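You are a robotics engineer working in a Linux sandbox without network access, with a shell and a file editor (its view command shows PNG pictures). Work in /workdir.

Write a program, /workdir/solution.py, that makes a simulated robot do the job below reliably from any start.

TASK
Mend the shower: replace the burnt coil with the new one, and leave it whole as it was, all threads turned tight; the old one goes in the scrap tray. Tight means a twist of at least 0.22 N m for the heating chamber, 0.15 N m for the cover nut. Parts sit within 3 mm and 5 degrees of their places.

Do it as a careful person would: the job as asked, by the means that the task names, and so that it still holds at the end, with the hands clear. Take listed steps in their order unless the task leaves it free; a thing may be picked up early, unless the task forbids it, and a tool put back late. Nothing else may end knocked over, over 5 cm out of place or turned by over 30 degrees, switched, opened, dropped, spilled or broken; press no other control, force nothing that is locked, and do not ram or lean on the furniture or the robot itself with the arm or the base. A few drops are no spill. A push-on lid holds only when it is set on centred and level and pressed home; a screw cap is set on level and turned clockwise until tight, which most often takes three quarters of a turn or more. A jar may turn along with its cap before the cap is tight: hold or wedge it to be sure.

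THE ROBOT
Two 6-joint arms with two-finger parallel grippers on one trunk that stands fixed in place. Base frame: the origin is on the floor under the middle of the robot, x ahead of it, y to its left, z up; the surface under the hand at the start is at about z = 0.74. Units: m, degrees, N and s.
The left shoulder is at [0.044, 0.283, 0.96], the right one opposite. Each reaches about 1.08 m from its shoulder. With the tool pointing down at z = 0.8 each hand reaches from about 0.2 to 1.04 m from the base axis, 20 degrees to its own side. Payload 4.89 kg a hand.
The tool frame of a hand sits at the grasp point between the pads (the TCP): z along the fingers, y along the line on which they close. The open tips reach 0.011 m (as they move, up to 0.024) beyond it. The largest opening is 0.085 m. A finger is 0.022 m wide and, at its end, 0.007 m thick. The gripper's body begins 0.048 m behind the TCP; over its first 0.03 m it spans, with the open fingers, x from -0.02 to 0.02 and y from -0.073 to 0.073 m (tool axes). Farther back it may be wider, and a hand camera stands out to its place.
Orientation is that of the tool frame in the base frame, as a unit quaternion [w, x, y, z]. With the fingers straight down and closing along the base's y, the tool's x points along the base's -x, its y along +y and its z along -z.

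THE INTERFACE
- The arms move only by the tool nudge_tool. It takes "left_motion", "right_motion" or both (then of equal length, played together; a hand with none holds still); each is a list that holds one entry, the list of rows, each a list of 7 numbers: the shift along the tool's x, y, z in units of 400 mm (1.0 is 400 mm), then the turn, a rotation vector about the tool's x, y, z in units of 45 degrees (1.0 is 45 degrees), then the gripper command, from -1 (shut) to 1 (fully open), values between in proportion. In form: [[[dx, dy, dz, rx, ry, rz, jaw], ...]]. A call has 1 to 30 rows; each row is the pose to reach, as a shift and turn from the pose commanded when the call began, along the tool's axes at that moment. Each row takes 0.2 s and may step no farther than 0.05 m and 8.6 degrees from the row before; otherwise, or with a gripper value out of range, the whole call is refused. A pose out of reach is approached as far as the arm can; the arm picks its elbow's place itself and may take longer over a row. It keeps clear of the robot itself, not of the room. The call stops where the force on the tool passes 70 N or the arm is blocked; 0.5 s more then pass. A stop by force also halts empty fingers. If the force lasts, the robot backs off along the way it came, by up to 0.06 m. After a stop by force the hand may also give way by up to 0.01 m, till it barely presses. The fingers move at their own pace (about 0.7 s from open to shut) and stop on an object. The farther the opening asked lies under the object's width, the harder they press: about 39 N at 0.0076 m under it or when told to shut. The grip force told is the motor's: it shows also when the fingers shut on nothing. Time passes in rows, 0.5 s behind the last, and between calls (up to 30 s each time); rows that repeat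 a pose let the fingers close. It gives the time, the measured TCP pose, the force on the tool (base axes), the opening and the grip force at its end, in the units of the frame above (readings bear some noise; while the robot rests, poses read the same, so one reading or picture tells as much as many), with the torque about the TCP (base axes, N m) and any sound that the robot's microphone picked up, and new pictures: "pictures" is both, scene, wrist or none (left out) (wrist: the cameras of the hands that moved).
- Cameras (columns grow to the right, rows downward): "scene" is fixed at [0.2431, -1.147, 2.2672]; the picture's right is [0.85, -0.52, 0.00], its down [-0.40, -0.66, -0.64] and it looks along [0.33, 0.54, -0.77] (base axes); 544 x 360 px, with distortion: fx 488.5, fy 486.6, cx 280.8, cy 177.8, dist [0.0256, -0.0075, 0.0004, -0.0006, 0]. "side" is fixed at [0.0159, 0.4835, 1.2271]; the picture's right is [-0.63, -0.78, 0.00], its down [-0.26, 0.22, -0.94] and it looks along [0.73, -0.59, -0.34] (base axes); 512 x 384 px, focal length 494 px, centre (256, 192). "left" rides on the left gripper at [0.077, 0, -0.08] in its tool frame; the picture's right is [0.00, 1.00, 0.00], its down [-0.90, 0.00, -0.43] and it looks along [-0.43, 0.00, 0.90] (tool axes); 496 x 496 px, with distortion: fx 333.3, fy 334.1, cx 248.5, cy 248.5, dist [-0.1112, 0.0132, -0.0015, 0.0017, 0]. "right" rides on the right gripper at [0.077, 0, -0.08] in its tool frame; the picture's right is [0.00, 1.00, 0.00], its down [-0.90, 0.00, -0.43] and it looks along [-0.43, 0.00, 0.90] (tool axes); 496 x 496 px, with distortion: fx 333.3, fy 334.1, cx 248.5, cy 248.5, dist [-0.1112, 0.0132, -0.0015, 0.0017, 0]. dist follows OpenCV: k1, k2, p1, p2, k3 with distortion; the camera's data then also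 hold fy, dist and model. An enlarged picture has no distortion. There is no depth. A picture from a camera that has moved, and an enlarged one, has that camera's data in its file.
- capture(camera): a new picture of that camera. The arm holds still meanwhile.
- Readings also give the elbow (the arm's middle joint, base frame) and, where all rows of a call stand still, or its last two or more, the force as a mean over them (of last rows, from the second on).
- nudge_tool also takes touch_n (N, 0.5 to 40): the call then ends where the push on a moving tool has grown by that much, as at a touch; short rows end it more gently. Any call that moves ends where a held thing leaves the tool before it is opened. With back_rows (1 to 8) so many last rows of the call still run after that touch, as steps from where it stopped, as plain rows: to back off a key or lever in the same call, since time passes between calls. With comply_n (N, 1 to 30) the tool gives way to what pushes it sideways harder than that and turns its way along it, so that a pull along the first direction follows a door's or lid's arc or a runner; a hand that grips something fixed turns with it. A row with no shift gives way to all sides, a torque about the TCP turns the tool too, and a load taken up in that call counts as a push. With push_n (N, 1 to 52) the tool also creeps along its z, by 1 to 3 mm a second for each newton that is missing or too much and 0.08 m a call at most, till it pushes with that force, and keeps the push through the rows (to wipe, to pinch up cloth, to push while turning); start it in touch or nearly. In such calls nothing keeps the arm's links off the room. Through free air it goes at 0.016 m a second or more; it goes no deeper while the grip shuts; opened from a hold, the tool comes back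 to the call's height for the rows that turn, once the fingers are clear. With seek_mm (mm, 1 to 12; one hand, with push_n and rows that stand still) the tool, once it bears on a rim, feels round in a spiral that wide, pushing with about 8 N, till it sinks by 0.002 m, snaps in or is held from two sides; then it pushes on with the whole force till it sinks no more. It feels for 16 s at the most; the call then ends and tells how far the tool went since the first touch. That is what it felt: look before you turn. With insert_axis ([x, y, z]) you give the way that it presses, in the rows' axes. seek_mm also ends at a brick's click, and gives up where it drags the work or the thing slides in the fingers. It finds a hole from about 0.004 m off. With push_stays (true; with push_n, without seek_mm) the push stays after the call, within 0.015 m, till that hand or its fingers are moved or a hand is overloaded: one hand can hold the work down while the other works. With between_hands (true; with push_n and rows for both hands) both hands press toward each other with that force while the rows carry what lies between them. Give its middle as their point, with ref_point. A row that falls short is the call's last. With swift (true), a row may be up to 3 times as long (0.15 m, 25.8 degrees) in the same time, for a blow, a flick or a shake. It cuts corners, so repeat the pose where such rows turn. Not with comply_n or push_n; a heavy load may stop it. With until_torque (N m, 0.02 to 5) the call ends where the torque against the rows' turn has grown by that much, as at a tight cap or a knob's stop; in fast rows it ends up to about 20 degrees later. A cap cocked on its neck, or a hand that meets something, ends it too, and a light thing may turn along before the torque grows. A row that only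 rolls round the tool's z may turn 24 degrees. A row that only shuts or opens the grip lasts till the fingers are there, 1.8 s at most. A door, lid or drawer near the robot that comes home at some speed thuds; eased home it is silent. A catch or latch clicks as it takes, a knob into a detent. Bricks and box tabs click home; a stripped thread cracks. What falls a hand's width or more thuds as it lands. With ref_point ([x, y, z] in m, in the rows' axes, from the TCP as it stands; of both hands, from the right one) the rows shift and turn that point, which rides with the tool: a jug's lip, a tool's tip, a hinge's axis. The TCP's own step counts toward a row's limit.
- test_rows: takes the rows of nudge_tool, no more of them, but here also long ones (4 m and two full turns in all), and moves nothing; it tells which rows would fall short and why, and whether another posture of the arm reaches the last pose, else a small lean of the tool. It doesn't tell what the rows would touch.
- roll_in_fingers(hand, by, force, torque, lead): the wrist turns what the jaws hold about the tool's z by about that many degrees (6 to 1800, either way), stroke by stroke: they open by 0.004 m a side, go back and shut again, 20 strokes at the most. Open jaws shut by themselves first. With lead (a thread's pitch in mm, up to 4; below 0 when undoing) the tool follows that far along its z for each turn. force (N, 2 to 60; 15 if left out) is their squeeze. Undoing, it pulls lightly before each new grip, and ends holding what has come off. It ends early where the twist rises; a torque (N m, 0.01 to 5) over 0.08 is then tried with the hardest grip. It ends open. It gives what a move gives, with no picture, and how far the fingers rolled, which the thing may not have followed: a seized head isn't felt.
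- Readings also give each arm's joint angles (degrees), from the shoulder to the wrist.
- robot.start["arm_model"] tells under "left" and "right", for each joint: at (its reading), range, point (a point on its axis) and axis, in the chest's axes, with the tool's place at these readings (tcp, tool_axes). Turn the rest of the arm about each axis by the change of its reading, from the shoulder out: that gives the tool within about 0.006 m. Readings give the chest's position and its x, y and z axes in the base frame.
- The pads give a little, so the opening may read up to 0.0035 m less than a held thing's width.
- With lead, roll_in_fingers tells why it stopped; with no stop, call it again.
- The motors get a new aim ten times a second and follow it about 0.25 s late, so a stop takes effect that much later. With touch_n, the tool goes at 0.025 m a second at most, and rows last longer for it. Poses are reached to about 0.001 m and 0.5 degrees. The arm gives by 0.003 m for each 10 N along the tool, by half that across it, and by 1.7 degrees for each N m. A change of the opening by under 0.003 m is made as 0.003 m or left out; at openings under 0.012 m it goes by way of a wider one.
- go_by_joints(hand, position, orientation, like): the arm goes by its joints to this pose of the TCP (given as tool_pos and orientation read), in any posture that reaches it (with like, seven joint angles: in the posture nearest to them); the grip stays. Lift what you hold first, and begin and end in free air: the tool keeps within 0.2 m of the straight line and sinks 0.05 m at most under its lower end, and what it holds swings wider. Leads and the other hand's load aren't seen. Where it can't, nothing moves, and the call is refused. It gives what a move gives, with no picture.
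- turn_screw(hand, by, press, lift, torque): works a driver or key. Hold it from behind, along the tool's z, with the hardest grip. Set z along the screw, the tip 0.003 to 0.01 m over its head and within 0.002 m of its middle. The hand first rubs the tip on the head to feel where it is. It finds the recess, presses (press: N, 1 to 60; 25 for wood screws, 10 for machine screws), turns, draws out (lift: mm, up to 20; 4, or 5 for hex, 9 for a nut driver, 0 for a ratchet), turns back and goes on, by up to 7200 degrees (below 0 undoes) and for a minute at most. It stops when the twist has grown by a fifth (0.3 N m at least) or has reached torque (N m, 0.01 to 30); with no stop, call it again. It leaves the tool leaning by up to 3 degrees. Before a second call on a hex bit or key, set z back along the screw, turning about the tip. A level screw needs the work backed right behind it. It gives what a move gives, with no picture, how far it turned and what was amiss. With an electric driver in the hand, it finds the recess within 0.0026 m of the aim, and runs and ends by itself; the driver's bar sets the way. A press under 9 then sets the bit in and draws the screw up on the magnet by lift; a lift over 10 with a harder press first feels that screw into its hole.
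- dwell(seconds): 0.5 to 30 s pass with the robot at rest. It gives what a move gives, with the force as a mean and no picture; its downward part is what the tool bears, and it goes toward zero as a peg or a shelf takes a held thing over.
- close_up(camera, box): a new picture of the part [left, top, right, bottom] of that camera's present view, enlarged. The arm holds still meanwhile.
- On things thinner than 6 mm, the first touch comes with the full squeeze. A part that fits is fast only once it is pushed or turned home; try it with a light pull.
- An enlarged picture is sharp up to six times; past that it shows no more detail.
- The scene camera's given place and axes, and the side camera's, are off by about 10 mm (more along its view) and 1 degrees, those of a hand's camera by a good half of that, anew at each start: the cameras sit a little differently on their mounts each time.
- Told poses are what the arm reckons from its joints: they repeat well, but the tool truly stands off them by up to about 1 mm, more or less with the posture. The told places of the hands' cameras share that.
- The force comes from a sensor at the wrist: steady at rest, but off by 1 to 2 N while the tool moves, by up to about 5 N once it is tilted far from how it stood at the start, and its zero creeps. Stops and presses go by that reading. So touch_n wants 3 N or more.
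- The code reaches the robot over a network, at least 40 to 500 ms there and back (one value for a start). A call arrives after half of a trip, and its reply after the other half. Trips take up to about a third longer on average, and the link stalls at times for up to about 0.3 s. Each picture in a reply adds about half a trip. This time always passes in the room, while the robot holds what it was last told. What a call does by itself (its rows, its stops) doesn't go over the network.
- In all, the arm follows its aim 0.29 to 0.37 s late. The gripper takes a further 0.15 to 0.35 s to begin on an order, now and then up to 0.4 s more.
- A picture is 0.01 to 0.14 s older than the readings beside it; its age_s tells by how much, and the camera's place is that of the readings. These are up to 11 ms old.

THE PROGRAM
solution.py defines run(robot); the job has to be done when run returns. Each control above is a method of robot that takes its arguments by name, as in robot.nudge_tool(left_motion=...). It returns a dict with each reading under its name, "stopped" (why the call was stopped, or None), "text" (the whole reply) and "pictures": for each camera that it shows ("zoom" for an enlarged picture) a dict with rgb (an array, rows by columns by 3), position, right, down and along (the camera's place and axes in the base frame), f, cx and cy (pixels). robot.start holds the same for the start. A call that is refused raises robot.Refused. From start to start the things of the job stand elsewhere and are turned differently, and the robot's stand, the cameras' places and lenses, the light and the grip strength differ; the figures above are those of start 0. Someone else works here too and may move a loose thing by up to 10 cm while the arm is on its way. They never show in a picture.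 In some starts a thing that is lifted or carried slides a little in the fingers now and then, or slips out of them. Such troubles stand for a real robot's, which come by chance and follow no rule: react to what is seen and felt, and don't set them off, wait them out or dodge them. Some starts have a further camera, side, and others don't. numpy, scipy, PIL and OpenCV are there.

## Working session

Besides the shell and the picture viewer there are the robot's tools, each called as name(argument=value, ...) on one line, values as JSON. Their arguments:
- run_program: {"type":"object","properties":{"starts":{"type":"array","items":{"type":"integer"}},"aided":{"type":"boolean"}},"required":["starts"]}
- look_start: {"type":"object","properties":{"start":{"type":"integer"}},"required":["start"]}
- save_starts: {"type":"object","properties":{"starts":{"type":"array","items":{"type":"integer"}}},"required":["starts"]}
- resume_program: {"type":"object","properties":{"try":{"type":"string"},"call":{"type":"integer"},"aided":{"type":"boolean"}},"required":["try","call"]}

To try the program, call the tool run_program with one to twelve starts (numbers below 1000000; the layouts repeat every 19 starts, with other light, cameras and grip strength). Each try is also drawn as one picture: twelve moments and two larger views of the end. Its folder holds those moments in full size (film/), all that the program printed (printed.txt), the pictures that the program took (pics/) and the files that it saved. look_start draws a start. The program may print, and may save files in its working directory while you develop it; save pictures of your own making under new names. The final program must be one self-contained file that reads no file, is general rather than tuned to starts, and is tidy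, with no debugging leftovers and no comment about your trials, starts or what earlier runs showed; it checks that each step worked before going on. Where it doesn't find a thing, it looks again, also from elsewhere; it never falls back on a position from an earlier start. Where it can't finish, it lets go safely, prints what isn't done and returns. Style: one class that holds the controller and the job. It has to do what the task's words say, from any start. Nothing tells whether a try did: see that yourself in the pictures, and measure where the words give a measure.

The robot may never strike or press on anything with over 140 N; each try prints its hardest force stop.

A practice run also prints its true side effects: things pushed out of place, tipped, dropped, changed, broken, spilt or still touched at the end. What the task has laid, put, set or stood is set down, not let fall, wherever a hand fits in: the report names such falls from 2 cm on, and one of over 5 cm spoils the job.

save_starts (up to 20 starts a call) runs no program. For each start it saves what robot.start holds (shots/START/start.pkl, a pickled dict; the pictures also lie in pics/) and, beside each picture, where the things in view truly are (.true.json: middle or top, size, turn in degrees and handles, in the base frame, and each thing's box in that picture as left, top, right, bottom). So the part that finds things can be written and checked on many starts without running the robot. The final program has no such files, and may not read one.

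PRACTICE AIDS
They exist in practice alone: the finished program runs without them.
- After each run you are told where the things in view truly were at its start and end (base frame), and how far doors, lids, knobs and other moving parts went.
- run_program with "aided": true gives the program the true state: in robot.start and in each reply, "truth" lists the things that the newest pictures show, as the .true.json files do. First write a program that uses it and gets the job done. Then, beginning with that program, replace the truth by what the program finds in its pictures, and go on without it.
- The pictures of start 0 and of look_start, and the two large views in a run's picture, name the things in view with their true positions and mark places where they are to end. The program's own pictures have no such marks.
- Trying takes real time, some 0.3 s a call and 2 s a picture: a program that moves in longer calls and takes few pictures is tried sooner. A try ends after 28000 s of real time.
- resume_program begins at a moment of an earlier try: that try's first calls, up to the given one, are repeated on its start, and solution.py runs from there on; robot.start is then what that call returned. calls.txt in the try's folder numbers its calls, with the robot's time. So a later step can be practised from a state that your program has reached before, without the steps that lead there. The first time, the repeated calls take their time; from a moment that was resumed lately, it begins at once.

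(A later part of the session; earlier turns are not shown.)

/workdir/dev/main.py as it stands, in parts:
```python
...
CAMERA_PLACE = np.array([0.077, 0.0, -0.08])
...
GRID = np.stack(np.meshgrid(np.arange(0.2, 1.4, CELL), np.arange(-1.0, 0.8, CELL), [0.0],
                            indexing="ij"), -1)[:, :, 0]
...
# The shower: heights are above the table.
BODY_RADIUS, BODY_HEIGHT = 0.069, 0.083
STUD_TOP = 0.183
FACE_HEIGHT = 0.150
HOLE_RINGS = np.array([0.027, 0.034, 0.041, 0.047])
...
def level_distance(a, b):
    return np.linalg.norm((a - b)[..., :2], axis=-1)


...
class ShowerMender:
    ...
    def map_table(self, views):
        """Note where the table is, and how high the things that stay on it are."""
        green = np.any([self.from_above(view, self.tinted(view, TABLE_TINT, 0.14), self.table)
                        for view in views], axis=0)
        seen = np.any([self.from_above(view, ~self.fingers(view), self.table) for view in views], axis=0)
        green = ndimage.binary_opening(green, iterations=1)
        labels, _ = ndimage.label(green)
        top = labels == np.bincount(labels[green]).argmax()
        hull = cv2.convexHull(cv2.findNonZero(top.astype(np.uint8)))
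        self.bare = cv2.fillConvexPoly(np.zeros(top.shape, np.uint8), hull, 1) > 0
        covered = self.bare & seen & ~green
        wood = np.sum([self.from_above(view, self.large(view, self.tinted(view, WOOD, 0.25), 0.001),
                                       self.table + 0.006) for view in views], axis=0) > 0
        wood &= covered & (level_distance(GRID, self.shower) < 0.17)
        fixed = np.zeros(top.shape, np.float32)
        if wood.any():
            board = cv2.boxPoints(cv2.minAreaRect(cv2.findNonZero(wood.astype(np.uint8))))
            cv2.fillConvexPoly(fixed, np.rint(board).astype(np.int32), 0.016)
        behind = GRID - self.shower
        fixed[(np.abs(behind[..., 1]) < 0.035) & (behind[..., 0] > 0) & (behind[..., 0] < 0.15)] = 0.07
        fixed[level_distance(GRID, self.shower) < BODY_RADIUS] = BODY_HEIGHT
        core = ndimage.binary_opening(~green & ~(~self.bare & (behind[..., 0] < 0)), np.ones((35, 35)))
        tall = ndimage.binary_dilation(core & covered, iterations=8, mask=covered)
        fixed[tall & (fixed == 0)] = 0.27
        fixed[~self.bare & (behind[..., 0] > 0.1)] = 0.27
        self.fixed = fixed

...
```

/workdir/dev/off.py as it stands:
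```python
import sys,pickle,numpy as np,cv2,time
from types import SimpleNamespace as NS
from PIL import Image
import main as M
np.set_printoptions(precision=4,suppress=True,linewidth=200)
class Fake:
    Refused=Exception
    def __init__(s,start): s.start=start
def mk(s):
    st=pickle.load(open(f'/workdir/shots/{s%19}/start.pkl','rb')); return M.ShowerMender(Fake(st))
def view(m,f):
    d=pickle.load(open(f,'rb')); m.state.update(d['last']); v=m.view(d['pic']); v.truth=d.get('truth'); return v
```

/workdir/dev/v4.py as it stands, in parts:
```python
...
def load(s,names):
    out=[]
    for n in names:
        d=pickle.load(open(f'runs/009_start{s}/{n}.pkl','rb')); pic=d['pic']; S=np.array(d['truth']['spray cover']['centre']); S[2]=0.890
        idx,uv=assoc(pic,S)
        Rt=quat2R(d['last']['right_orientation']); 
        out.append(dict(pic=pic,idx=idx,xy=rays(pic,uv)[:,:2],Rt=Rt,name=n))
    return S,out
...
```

View /workdir/dev/v.png

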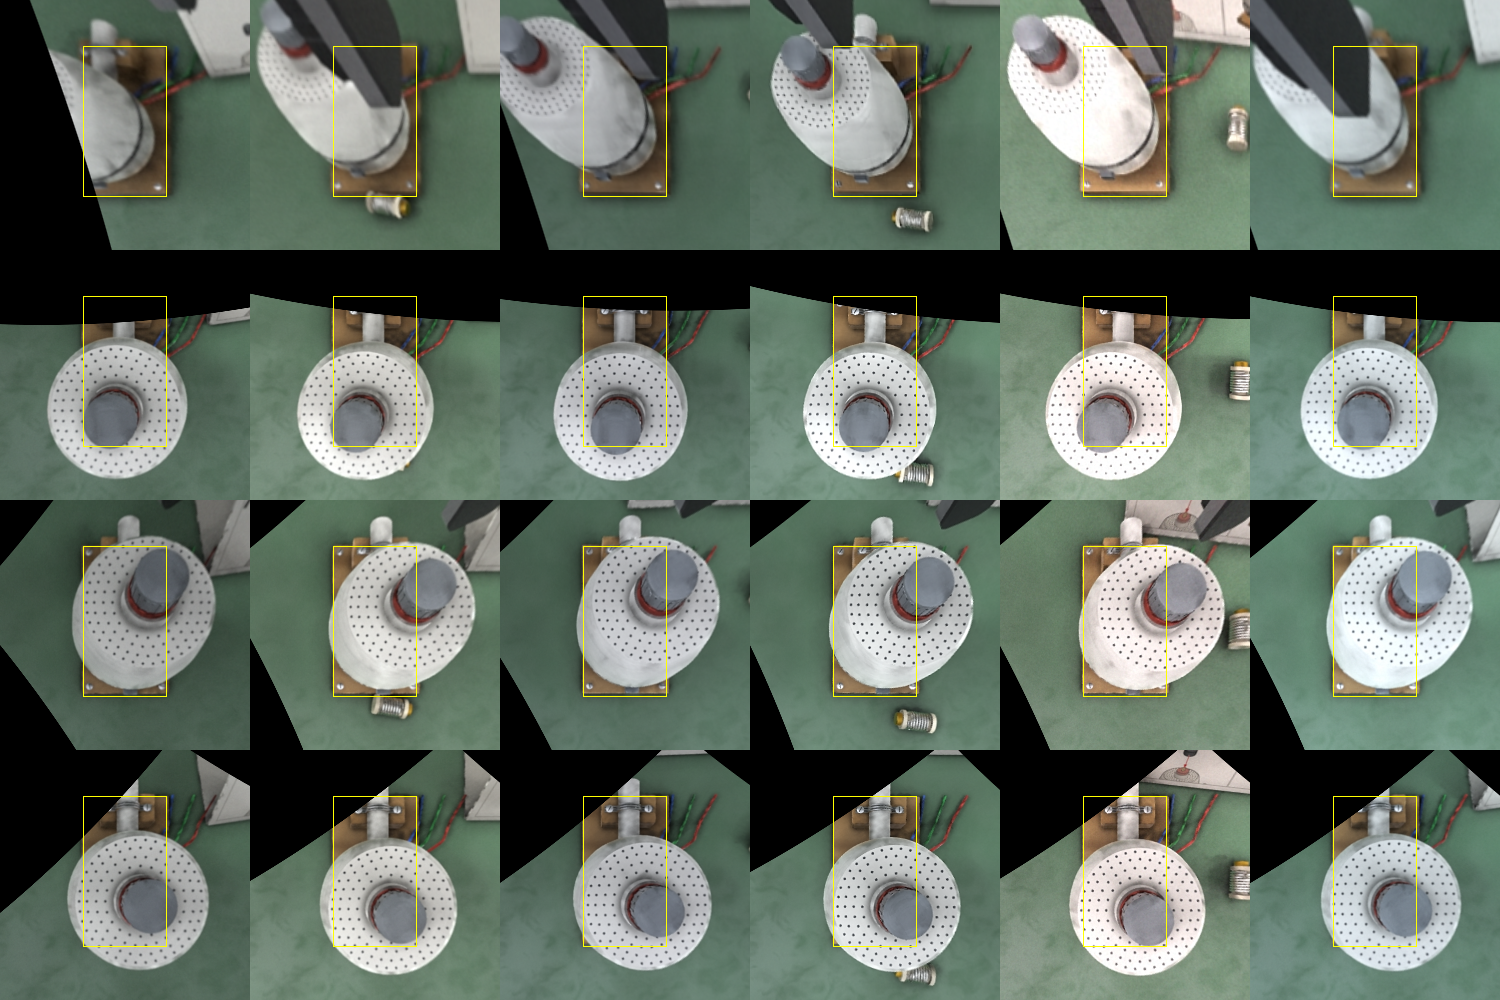

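```bash
cd /workdir; python - <<'E'
p='dev/main.py'; s=open(p).read()
old=s[s.index("        wood = np.sum([self.from_above"):s.index("        fixed[level_distance(GRID, self.shower) < BODY_RADIUS]")]
new='''        fixed = np.zeros(top.shape, np.float32)
        behind = Rotation.from_euler("z", self.cover_yaw, degrees=True).inv().apply(
            (GRID - self.shower).reshape(-1, 3)).reshape(GRID.shape)
        for (near, far), (right, left), height in FITTINGS:
            fixed[(near < behind[..., 0]) & (behind[..., 0] < far)
                  & (right < behind[..., 1]) & (behind[..., 1] < left)] = height
'''
s=s.replace(old,new)
s=s.replace("STUD_TOP = 0.183\n","""FITTINGS = [((-0.075, 0.135), (-0.058, 0.058), 0.016),  # its board: along, across, height
            ((0.04, 0.13), (-0.14, 0.0), 0.04),  # its wires
            ((0.0, 0.15), (-0.035, 0.035), 0.07)]  # its pipe
""")
s=s.replace("BODY_RADIUS, BODY_HEIGHT = 0.069, 0.083","BODY_RADIUS, BODY_HEIGHT = 0.068, 0.083")
open(p,'w').write(s)
E
python dev/t1.py | grep -v guess | grep -v spots
```

```text
   coil 0.14019346419110162 [-0.1  0.7 -0.8] 0.3 -135.0 0.1
    [30, 1, 30, 0, 0, 12, 30, 0, 0, 30, 12, 20, 0, 30, 20, 8, 0, 30, 30, 0] 0 15
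   coil 0.15632268280451675 [ 1.2 -0.2  1.2] -0.4 98.0 0.1
    [20, 20, 20, 20, 20, 20, 20, 20, 20, 20, 30, 0, 30, 0, 12, 0, 30, 0, 0, 0] 0.03 25
   coil 0.12255643492823351 [1.2 0.6 0.3] 0.4 -100.0 0.1
    [0, 0, 0, 0, 0, 0, 0, 0, 0, 0, 0, 0, 0, 0, 0, 0, 0, 1, 0, 0] 0 25
   coil 0.1583896191603042 [ 0.8 -0.2  0.3] 0.3 -68.0 0.1
    [30, 30, 30, 30, 30, 30, 30, 30, 30, 30, 1, 30, 0, 30, 20, 30, 0, 30, 30, 4] 0.03 15
   coil 0.0675597428950067 [0.5 0.8 1.2] 0.5 -30.0 0.1
    [8, 8, 0, 4, 4, 0, 0, 1, 1, 0, 12, 12, 0, 20, 20, 0, 0, 20, 20, 0] 0 25
   coil 0.18492251844888583 [0.6 0.1 1.6] 0.4 96.0 0.1
    [0, 8, 0, 8, 8, 4, 0, 8, 8, 0, 12, 0, 12, 0, 8, 0, 12, 0, 0, 0] 0.012 35
   coil 0.17211175069690865 [ 0.9 -0.  -0.6] 0.5 63.0 0.1
    [30, 30, 30, 30, 30, 30, 30, 30, 30, 30, 30, 0, 30, 0, 30, 0, 30, 0, 30, 30] 0.03 15
   coil 0.1551732047561604 [ 0.7 -0.1  0.1] -0.1 82.0 0.1
    [0, 0, 0, 1, 1, 0, 0, 1, 1, 0, 8, 0, 12, 0, 0, 0, 12, 0, 0, 0] 0.004 15
   coil 0.057789905433985676 [0.3 2.  0.1] 0.3 -3.0 0.1
    [0, 4, 0, 4, 0, 1, 0, 4, 0, 0, 0, 8, 0, 8, 8, 4, 0, 8, 8, 0] 0 15
   coil 0.10523092950546697 [ 0.3 -0.4 -0.5] 0.2 -34.0 0.1
    [30, 30, 30, 30, 30, 30, 30, 30, 30, 30, 30, 30, 30, 30, 30, 30, 30, 30, 30, 30] 0.03 25
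   coil 0.06191607819355928 [1.9 0.4 0. ] 0.1 -12.0 0.1
    [0, 30, 0, 30, 0, 0, 0, 30, 0, 0, 30, 30, 30, 30, 30, 30, 30, 30, 30, 30] 0 25
   coil 0.06538680379973519 [1.  0.8 0.6] 0.2 -172.0 0.1
    [30, 1, 30, 0, 0, 20, 30, 0, 0, 30, 30, 30, 30, 30, 30, 30, 30, 30, 30, 30] 0 15
```

```bash
cd /workdir; cat dev/mk.sh; python - <<'E'
import pickle
d=pickle.load(open('runs/014_start0/w_on.pkl','rb'))
for k,v in d['truth'].items(): print(k,v)
print(d['last'].keys()); print(d['last']['text'][:900])
E
ls runs/014_start0; head -20 runs/014_start0/calls.txt
```

```text
#!/bin/bash
cat /workdir/dev/lib.py "$1" > /workdir/solution.py
scale sieve {'name': 'scale sieve', 'centre': [0.76, -0.1, 0.879], 'size': [0.044, 0.044, 0.012], 'yaw': 24.0, 'tilt': 0, 'foot_top_z': [0.873, 0.885]}
spray cover {'name': 'spray cover', 'centre': [0.76, -0.1, 0.859], 'size': [0.13, 0.127, 0.088], 'yaw': -90.0, 'tilt': 0, 'foot_top_z': [0.816, 0.903]}
rubber washer {'name': 'rubber washer', 'centre': [0.76, -0.1, 0.907], 'size': [0.035, 0.035, 0.008], 'yaw': -90.0, 'tilt': 0, 'foot_top_z': [0.903, 0.911]}
heating chamber {'name': 'heating chamber', 'centre': [0.76, -0.1, 0.869], 'size': [0.053, 0.053, 0.108], 'yaw': 24.0, 'tilt': 0, 'foot_top_z': [0.815, 0.923]}
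cover nut {'name': 'cover nut', 'centre': [0.601, 0.051, 0.75], 'size': [0.032, 0.032, 0.02], 'yaw': -15.0, 'tilt': 0, 'foot_top_z': [0.74, 0.76]}
burnt coil {'name': 'burnt coil', 'centre': [0.703, 0.21, 0.769], 'size': [0.027, 0.027, 0.051], 'yaw': -90.0, 'tilt': 0, 'foot_top_z': [0.744, 0.795]}
shower scrap {'name': 'shower scrap', 'top': [0.72, 0.23, 0.744], 'size': [0.124, 0.094], 'yaw': -90.0}
scrap tray {'name': 'scrap tray', 'centre': [0.72, 0.23, 0.751], 'size': [0.13, 0.1, 0.022], 'yaw': -90.0, 'tilt': 0, 'foot_top_z': [0.74, 0.762]}
leaflet {'name': 'leaflet', 'centre': [0.982, -0.412, 0.873], 'size': [0.42, 0.193, 0.265], 'yaw': -82.0, 'tilt': 0, 'foot_top_z': [0.74, 1.005]}
dict_keys(['stopped', 'text', 'time_s', 'left_tool_pos', 'left_orientation', 'left_ft_force', 'left_ft_torque', 'left_gripper_width', 'left_gripper_force', 'left_joint angles', 'left_elbow', 'right_tool_pos', 'right_orientation', 'right_ft_force', 'right_ft_torque', 'right_gripper_width', 'right_gripper_force', 'right_joint angles', 'right_elbow', 'chest position', 'chest axes', 'truth', 'arm_model', 'left_mean force', 'right_mean force', "right joints allow a turn about the tool's z of", 'stopped in row 5 (right hand)', 'the right tool went since the first touch', 'stopped in row 3 (right hand)', 'stopped in row 2 (right hand)'])
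time_s: 508.6
left_tool_pos: [0.5531, 0.2264, 1.1913]
left_orientation: [-0.001, 0.0, 1.0, 0.001]
left_ft_force: [0.5, -0.7, 0.4]
left_ft_torque: [0.06, 0.06, 0.0]
left_gripper_width: 0.0853
left_gripper_force: 0.1
left_joint angles: [6.8, 3.3, 0.0, 79.6, 82.7, 90.1, 6.8]
left_elbow: [0.0831, 0.41, 1.384]
right_tool_pos: [0.7594, -0.0997, 0.9799]
right_orientation: [0.0, 0.0, 1.0, 0.0]
right_ft_force: [-0.6, -0.4, 0.3]
right_ft_torque: [0.07, -0.06, 0.01]
right_gripper_width: 0.0496
right_gripper_force: 0.1
right_joint angles: [14.6, 39.6, 0.0, 60.0, 99.6, 90.0, 14.5]
right_elbow: [0.321, -0.345, 1.287]
right joints allow a turn about the tool's z of: [160.0, -190.0]
chest position: [-0.0001, 0.0, 0.9599]
chest axes: [[1.0, 0.0, 0.0], [0.0, 1.0, 0.0], [0.0, 0.0, 1.0]]
calls.txt
film
film.png
n_over.pkl
n_over.png
pics
printed.txt
solution.py
w_on.pkl
w_on.png
w_sq.pkl
w_sq.png
1 2.9 s nudge_tool
2 4.3 s nudge_tool
3 6.5 s nudge_tool
4 8.8 s nudge_tool
5 12.4 s nudge_tool
6 14.0 s nudge_tool
7 14.1 s capture
8 15.8 s nudge_tool
9 19.4 s nudge_tool
10 21.0 s nudge_tool
11 24.6 s nudge_tool
12 26.1 s nudge_tool
13 26.2 s capture
14 27.9 s nudge_tool
15 31.5 s nudge_tool
16 33.1 s nudge_tool
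17 36.7 s nudge_tool
18 38.3 s nudge_tool
19 38.4 s capture
20 40.1 s nudge_tool
```

```bash
cd /workdir; cat > dev/dbg.py <<'E'


# ======================= debugging wrapper (never part of the final program)
import pickle, time, traceback, builtins
from PIL import Image
np.set_printoptions(precision=4, suppress=True, linewidth=200)
LOG = open('log.txt', 'w')
def L(*a):
    LOG.write(' '.join(str(x) for x in a) + '\n'); LOG.flush()
def mm(v): return (np.array(v, float) * 1000).round(1).tolist()

class Spy:
    def __init__(s, robot):
        s.r = robot; s.start = robot.start; s.Refused = robot.Refused; s.n = 0; s.m = None
        s.truth = {t['name']: t for t in robot.start.get('truth', []) or []}; s.fresh = set(s.truth)
    def __getattr__(s, name):
        f = getattr(s.r, name)
        def call(**kw):
            s.n += 1
            try:
                rep = f(**kw)
            except s.r.Refused as e:
                L(f'  #{s.n} {name} REFUSED {e}'); raise
            tr = rep.get('truth', []) or []
            s.fresh = {t['name'] for t in tr}
            for t in tr: s.truth[t['name']] = t
            o = {k: v for k, v in kw.items() if 'motion' not in k and k not in ('like', 'orientation', 'position', 'hand', 'camera', 'insert_axis')}
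            rows = kw.get('right_motion', [[]])[0]
            extra = ''
            m = s.m
            if m is not None and m.held and m.held.part.name in s.fresh and 'right_tool_pos' in rep:
                t = s.truth[m.held.part.name]
                ax = Rotation.from_quat(np.roll(rep['right_orientation'], -1)).as_matrix()
                c = np.array(rep['right_tool_pos']) + ax @ (m.held.foot + m.held.axis * m.held.part.length / 2)
                extra = f" inhand={mm((np.array(t['centre']) - c) @ ax)} tilt={t.get('tilt')}"
            heard = [l for l in rep['text'].split('\n') if 'heard' in l or 'first touch' in l]
            if 'right_tool_pos' in rep:
                L(f"  #{s.n} t={rep['time_s']} {name[:5]}{len(rows) or ''} {o or ''} p={mm(rep['right_tool_pos'])} F={rep['right_ft_force']} Tz={rep['right_ft_torque'][2]} w={rep['right_gripper_width']*1000:.1f} g={rep['right_gripper_force']} j6={rep['right_joint angles'][-1]}{extra}", ('STOP ' + rep['stopped'][:110]) if rep.get('stopped') else '', *heard)
            else:
                L(f"  #{s.n} t={rep.get('time_s')} {name[:5]} {o}")
            for k, pic in (rep.get('pictures') or {}).items():
                if m is not None and SAVE:
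                    pickle.dump({'pic': pic, 'last': {a: b for a, b in {**m.state, **rep}.items() if a not in ('pictures', 'arm_model', 'text')}, 'truth': dict(s.truth), 'fresh': s.fresh,
                                 'cal': (m.camera_place, m.camera_axes, m.white, m.table, m.shower), 'held': m.held and (m.held.part.name, m.held.foot, m.held.axis, m.held.width), 'tag': m.tag},
                                open(f'p{s.n:03d}.pkl', 'wb'))
            return rep
        return call
SAVE = True

class Debug(ShowerMender):
    tag = ''
    def tr(self, part):
        t = self.robot.truth.get(part.name)
        if t is None or part.foot is None: return ''
        return f"err={mm(part.foot + part.axis * part.length / 2 - np.array(t['centre']))} truth={t['centre']} yaw={t['yaw']} tilt={t.get('tilt')} fresh={part.name in self.robot.fresh}"

def traced(name):
    f = getattr(ShowerMender, name)
    def g(self, *a, **k):
        def show(x):
            if hasattr(x, 'name'): return x.name
            if hasattr(x, 'picture'): return 'view'
            if isinstance(x, np.ndarray): return str(x.round(4).tolist())
            if isinstance(x, (tuple, list)): return '(' + ', '.join(show(y) for y in x) + ')'
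            return f'{x:.4g}' if isinstance(x, float) else str(x)
        self.tag = name + ' ' + ' '.join(x.name for x in a if hasattr(x, 'name'))
        L(f"> {name}({', '.join(show(x) for x in a)})")
        try:
            r = f(self, *a, **k)
        except RuntimeError as e:
            L(f'! {name}: {e}'); raise
        parts = [x for x in a if hasattr(x, 'name')]
        if name in ('measure', 'leave_fitted', 'outline_pose', 'calibrate', 'check_hold', 'tighten'):
            L(f"< {name} -> {show(r)}", self.tr(parts[0]) if parts and name != 'outline_pose' else '', getattr(self, 'fit_error', '') if name == 'outline_pose' else '')
        if name == 'calibrate' and r:
            t = self.robot.truth.get('spray cover')
            L('  shower', self.shower, t and mm(self.shower[:2] - t['centre'][:2]), mm(self.camera_place - CAMERA_PLACE), self.cover_yaw)
        return r
    setattr(Debug, name, g)
for n in TRACE:
    if hasattr(ShowerMender, n): traced(n)

SAID = []
def print(*a):
    text = ' '.join(str(x) for x in a); SAID.append(text); L('PRINT', text)

def run(robot):
    spy = Spy(robot); m = Debug(spy); spy.m = m
    t0 = time.time()
    try:
        BODY(m)
    except Exception:
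        L(traceback.format_exc()); SAID.append(traceback.format_exc()[-300:])
    builtins.print(f"t={m.state['time_s']} calls={spy.n} wall={time.time()-t0:.0f} cpu={time.process_time():.0f}", ' | '.join(SAID)[-600:])
E
cat > dev/head.py <<'E'

TRACE = ['survey', 'calibrate', 'find', 'measure', 'outline_pose', 'take_off', 'scrap_burnt_coil', 'fit_coil', 'put_on', 'seize', 'unscrew', 'lift_off', 'park', 'set_down', 'insert', 'check_hold',
         'press_home', 'screw_home', 'tighten', 'leave_fitted', 'lay_for_slant', 'empty_hand', 'withdraw', 'find_tray', 'stand_up', 'turn_over', 'inspect', 'nudge_free', 'lay_down']
def BODY(m): m.run()
E
cat > dev/mkd.sh <<'E'
#!/bin/bash
cd /workdir; cat dev/main.py dev/head.py ${1:-/dev/null} dev/dbg.py > solution.py; python -m py_compile solution.py
E
chmod +x dev/mkd.sh; dev/mkd.sh
```

```text
(no output)
```

run_program(starts=[0,2,3,5], aided=true)

```text
start 0: the program ran to its end; ended at 522 s after 254 calls; force stops 0; side effects: none; picture: runs/017_start0/film.png
truly, at the start (base frame, m): spray cover middle [0.76, -0.1, 0.859], turned -90.0 degrees; rubber washer middle [0.76, -0.1, 0.907], turned -90.0 degrees; new coil middle [0.783, -0.381, 0.753], turned -135.0 degrees; cover nut middle [0.76, -0.1, 0.921], turned -90.0 degrees; shower scrap top [0.72, 0.23, 0.744], turned -90.0 degrees
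truly, at the end (base frame, m): scale sieve middle [0.721, 0.06, 0.804], turned 2.0 degrees; spray cover middle [0.601, -0.46, 0.784], turned -123.0 degrees; rubber washer middle [0.681, -0.24, 0.744], turned -100.0 degrees; new coil middle [0.579, 0.04, 0.765], turned -159.0 degrees; heating chamber middle [0.721, 0.06, 0.794], turned 2.0 degrees; cover nut middle [0.6, -0.1, 0.75], turned -166.0 degrees; shower scrap top [0.72, 0.23, 0.744], turned -90.0 degrees
t=522.2 calls=254 wall=648 cpu=4 Trying again: the new coil does not go into its place. | Trying again: the new coil was not found. | Trying again: the new coil was not found. | Trying again: the new coil was not found. | Stopped: the new coil was not found. Not done: fit the new coil, fit the heating chamber, fit the spray cover, fit the rubber washer, fit the cover nut.

start 2: the program ran to its end; ended at 522 s after 265 calls; force stops 0; side effects: none; picture: runs/017_start2/film.png
truly, at the start (base frame, m): spray cover middle [0.91, -0.2, 0.859], turned -90.0 degrees; rubber washer middle [0.91, -0.2, 0.907], turned -90.0 degrees; new coil middle [0.821, -0.222, 0.753], turned -100.0 degrees; cover nut middle [0.91, -0.2, 0.921], turned -90.0 degrees; shower scrap top [0.87, 0.13, 0.744], turned -90.0 degrees
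truly, at the end (base frame, m): scale sieve middle [0.86, -0.52, 0.804], turned -31.0 degrees; spray cover middle [0.681, -0.36, 0.784], turned -103.0 degrees; rubber washer middle [0.86, -0.38, 0.744], turned -103.0 degrees; new coil middle [0.767, -0.2, 0.765], turned -162.0 degrees; heating chamber middle [0.861, -0.52, 0.794], turned -31.0 degrees; cover nut middle [0.8, -0.08, 0.75], turned -159.0 degrees; burnt coil middle [0.863, 0.123, 0.769], turned -70.0 degrees; shower scrap top [0.87, 0.13, 0.744], turned -90.0 degrees
t=522.0 calls=265 wall=648 cpu=5 Trying again: the new coil does not go into its place. | Trying again: the new coil was not found. | Trying again: the new coil was not found. | Trying again: the new coil was not found. | Stopped: the new coil was not found. Not done: fit the new coil, fit the heating chamber, fit the spray cover, fit the rubber washer, fit the cover nut.

start 3: the program ran to its end; ended at 666 s after 286 calls; force stops 0; side effects: none; picture: runs/017_start3/film.png
truly, at the start (base frame, m): spray cover middle [0.86, -0.2, 0.859], turned -90.0 degrees; rubber washer middle [0.86, -0.2, 0.907], turned -90.0 degrees; new coil middle [0.688, -0.209, 0.753], turned -68.0 degrees; cover nut middle [0.86, -0.2, 0.921], turned -90.0 degrees; shower scrap top [0.82, 0.13, 0.744], turned -90.0 degrees
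truly, at the end (base frame, m): spray cover middle [0.859, -0.2, 0.859], turned -90.0 degrees; rubber washer middle [0.86, -0.2, 0.907], turned -92.0 degrees; new coil middle [0.86, -0.2, 0.834], turned -174.0 degrees; cover nut middle [0.86, -0.2, 0.921], turned -21.0 degrees; burnt coil middle [0.812, 0.124, 0.769], turned -69.0 degrees; shower scrap top [0.82, 0.13, 0.744], turned -90.0 degrees
t=666.1 calls=286 wall=918 cpu=4 Trying again: the fingers missed the spray cover. | The shower is mended.

start 5: the program ran to its end; ended at 551 s after 269 calls; force stops 0; side effects: none; picture: runs/017_start5/film.png
truly, at the start (base frame, m): spray cover middle [0.86, -0.1, 0.859], turned -90.0 degrees; rubber washer middle [0.86, -0.1, 0.907], turned -90.0 degrees; new coil middle [0.876, -0.263, 0.753], turned 96.0 degrees; cover nut middle [0.86, -0.1, 0.921], turned -90.0 degrees; shower scrap top [0.82, 0.23, 0.744], turned -90.0 degrees
truly, at the end (base frame, m): scale sieve middle [0.599, -0.2, 0.804], turned -14.0 degrees; spray cover middle [0.859, -0.42, 0.784], turned -112.0 degrees; rubber washer middle [0.739, -0.24, 0.744], turned -99.0 degrees; new coil middle [0.68, 0.04, 0.765], turned -164.0 degrees; heating chamber middle [0.599, -0.2, 0.794], turned -14.0 degrees; cover nut middle [0.7, -0.1, 0.75], turned -167.0 degrees; burnt coil middle [0.814, 0.227, 0.769], turned -70.0 degrees; shower scrap top [0.82, 0.23, 0.744], turned -90.0 degrees
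t=550.6 calls=269 wall=680 cpu=5 Trying again: the new coil does not go into its place. | Trying again: the new coil was not found. | Trying again: the new coil was not found. | Trying again: the new coil was not found. | Stopped: the new coil was not found. Not done: fit the new coil, fit the heating chamber, fit the spray cover, fit the rubber washer, fit the cover nut.
```

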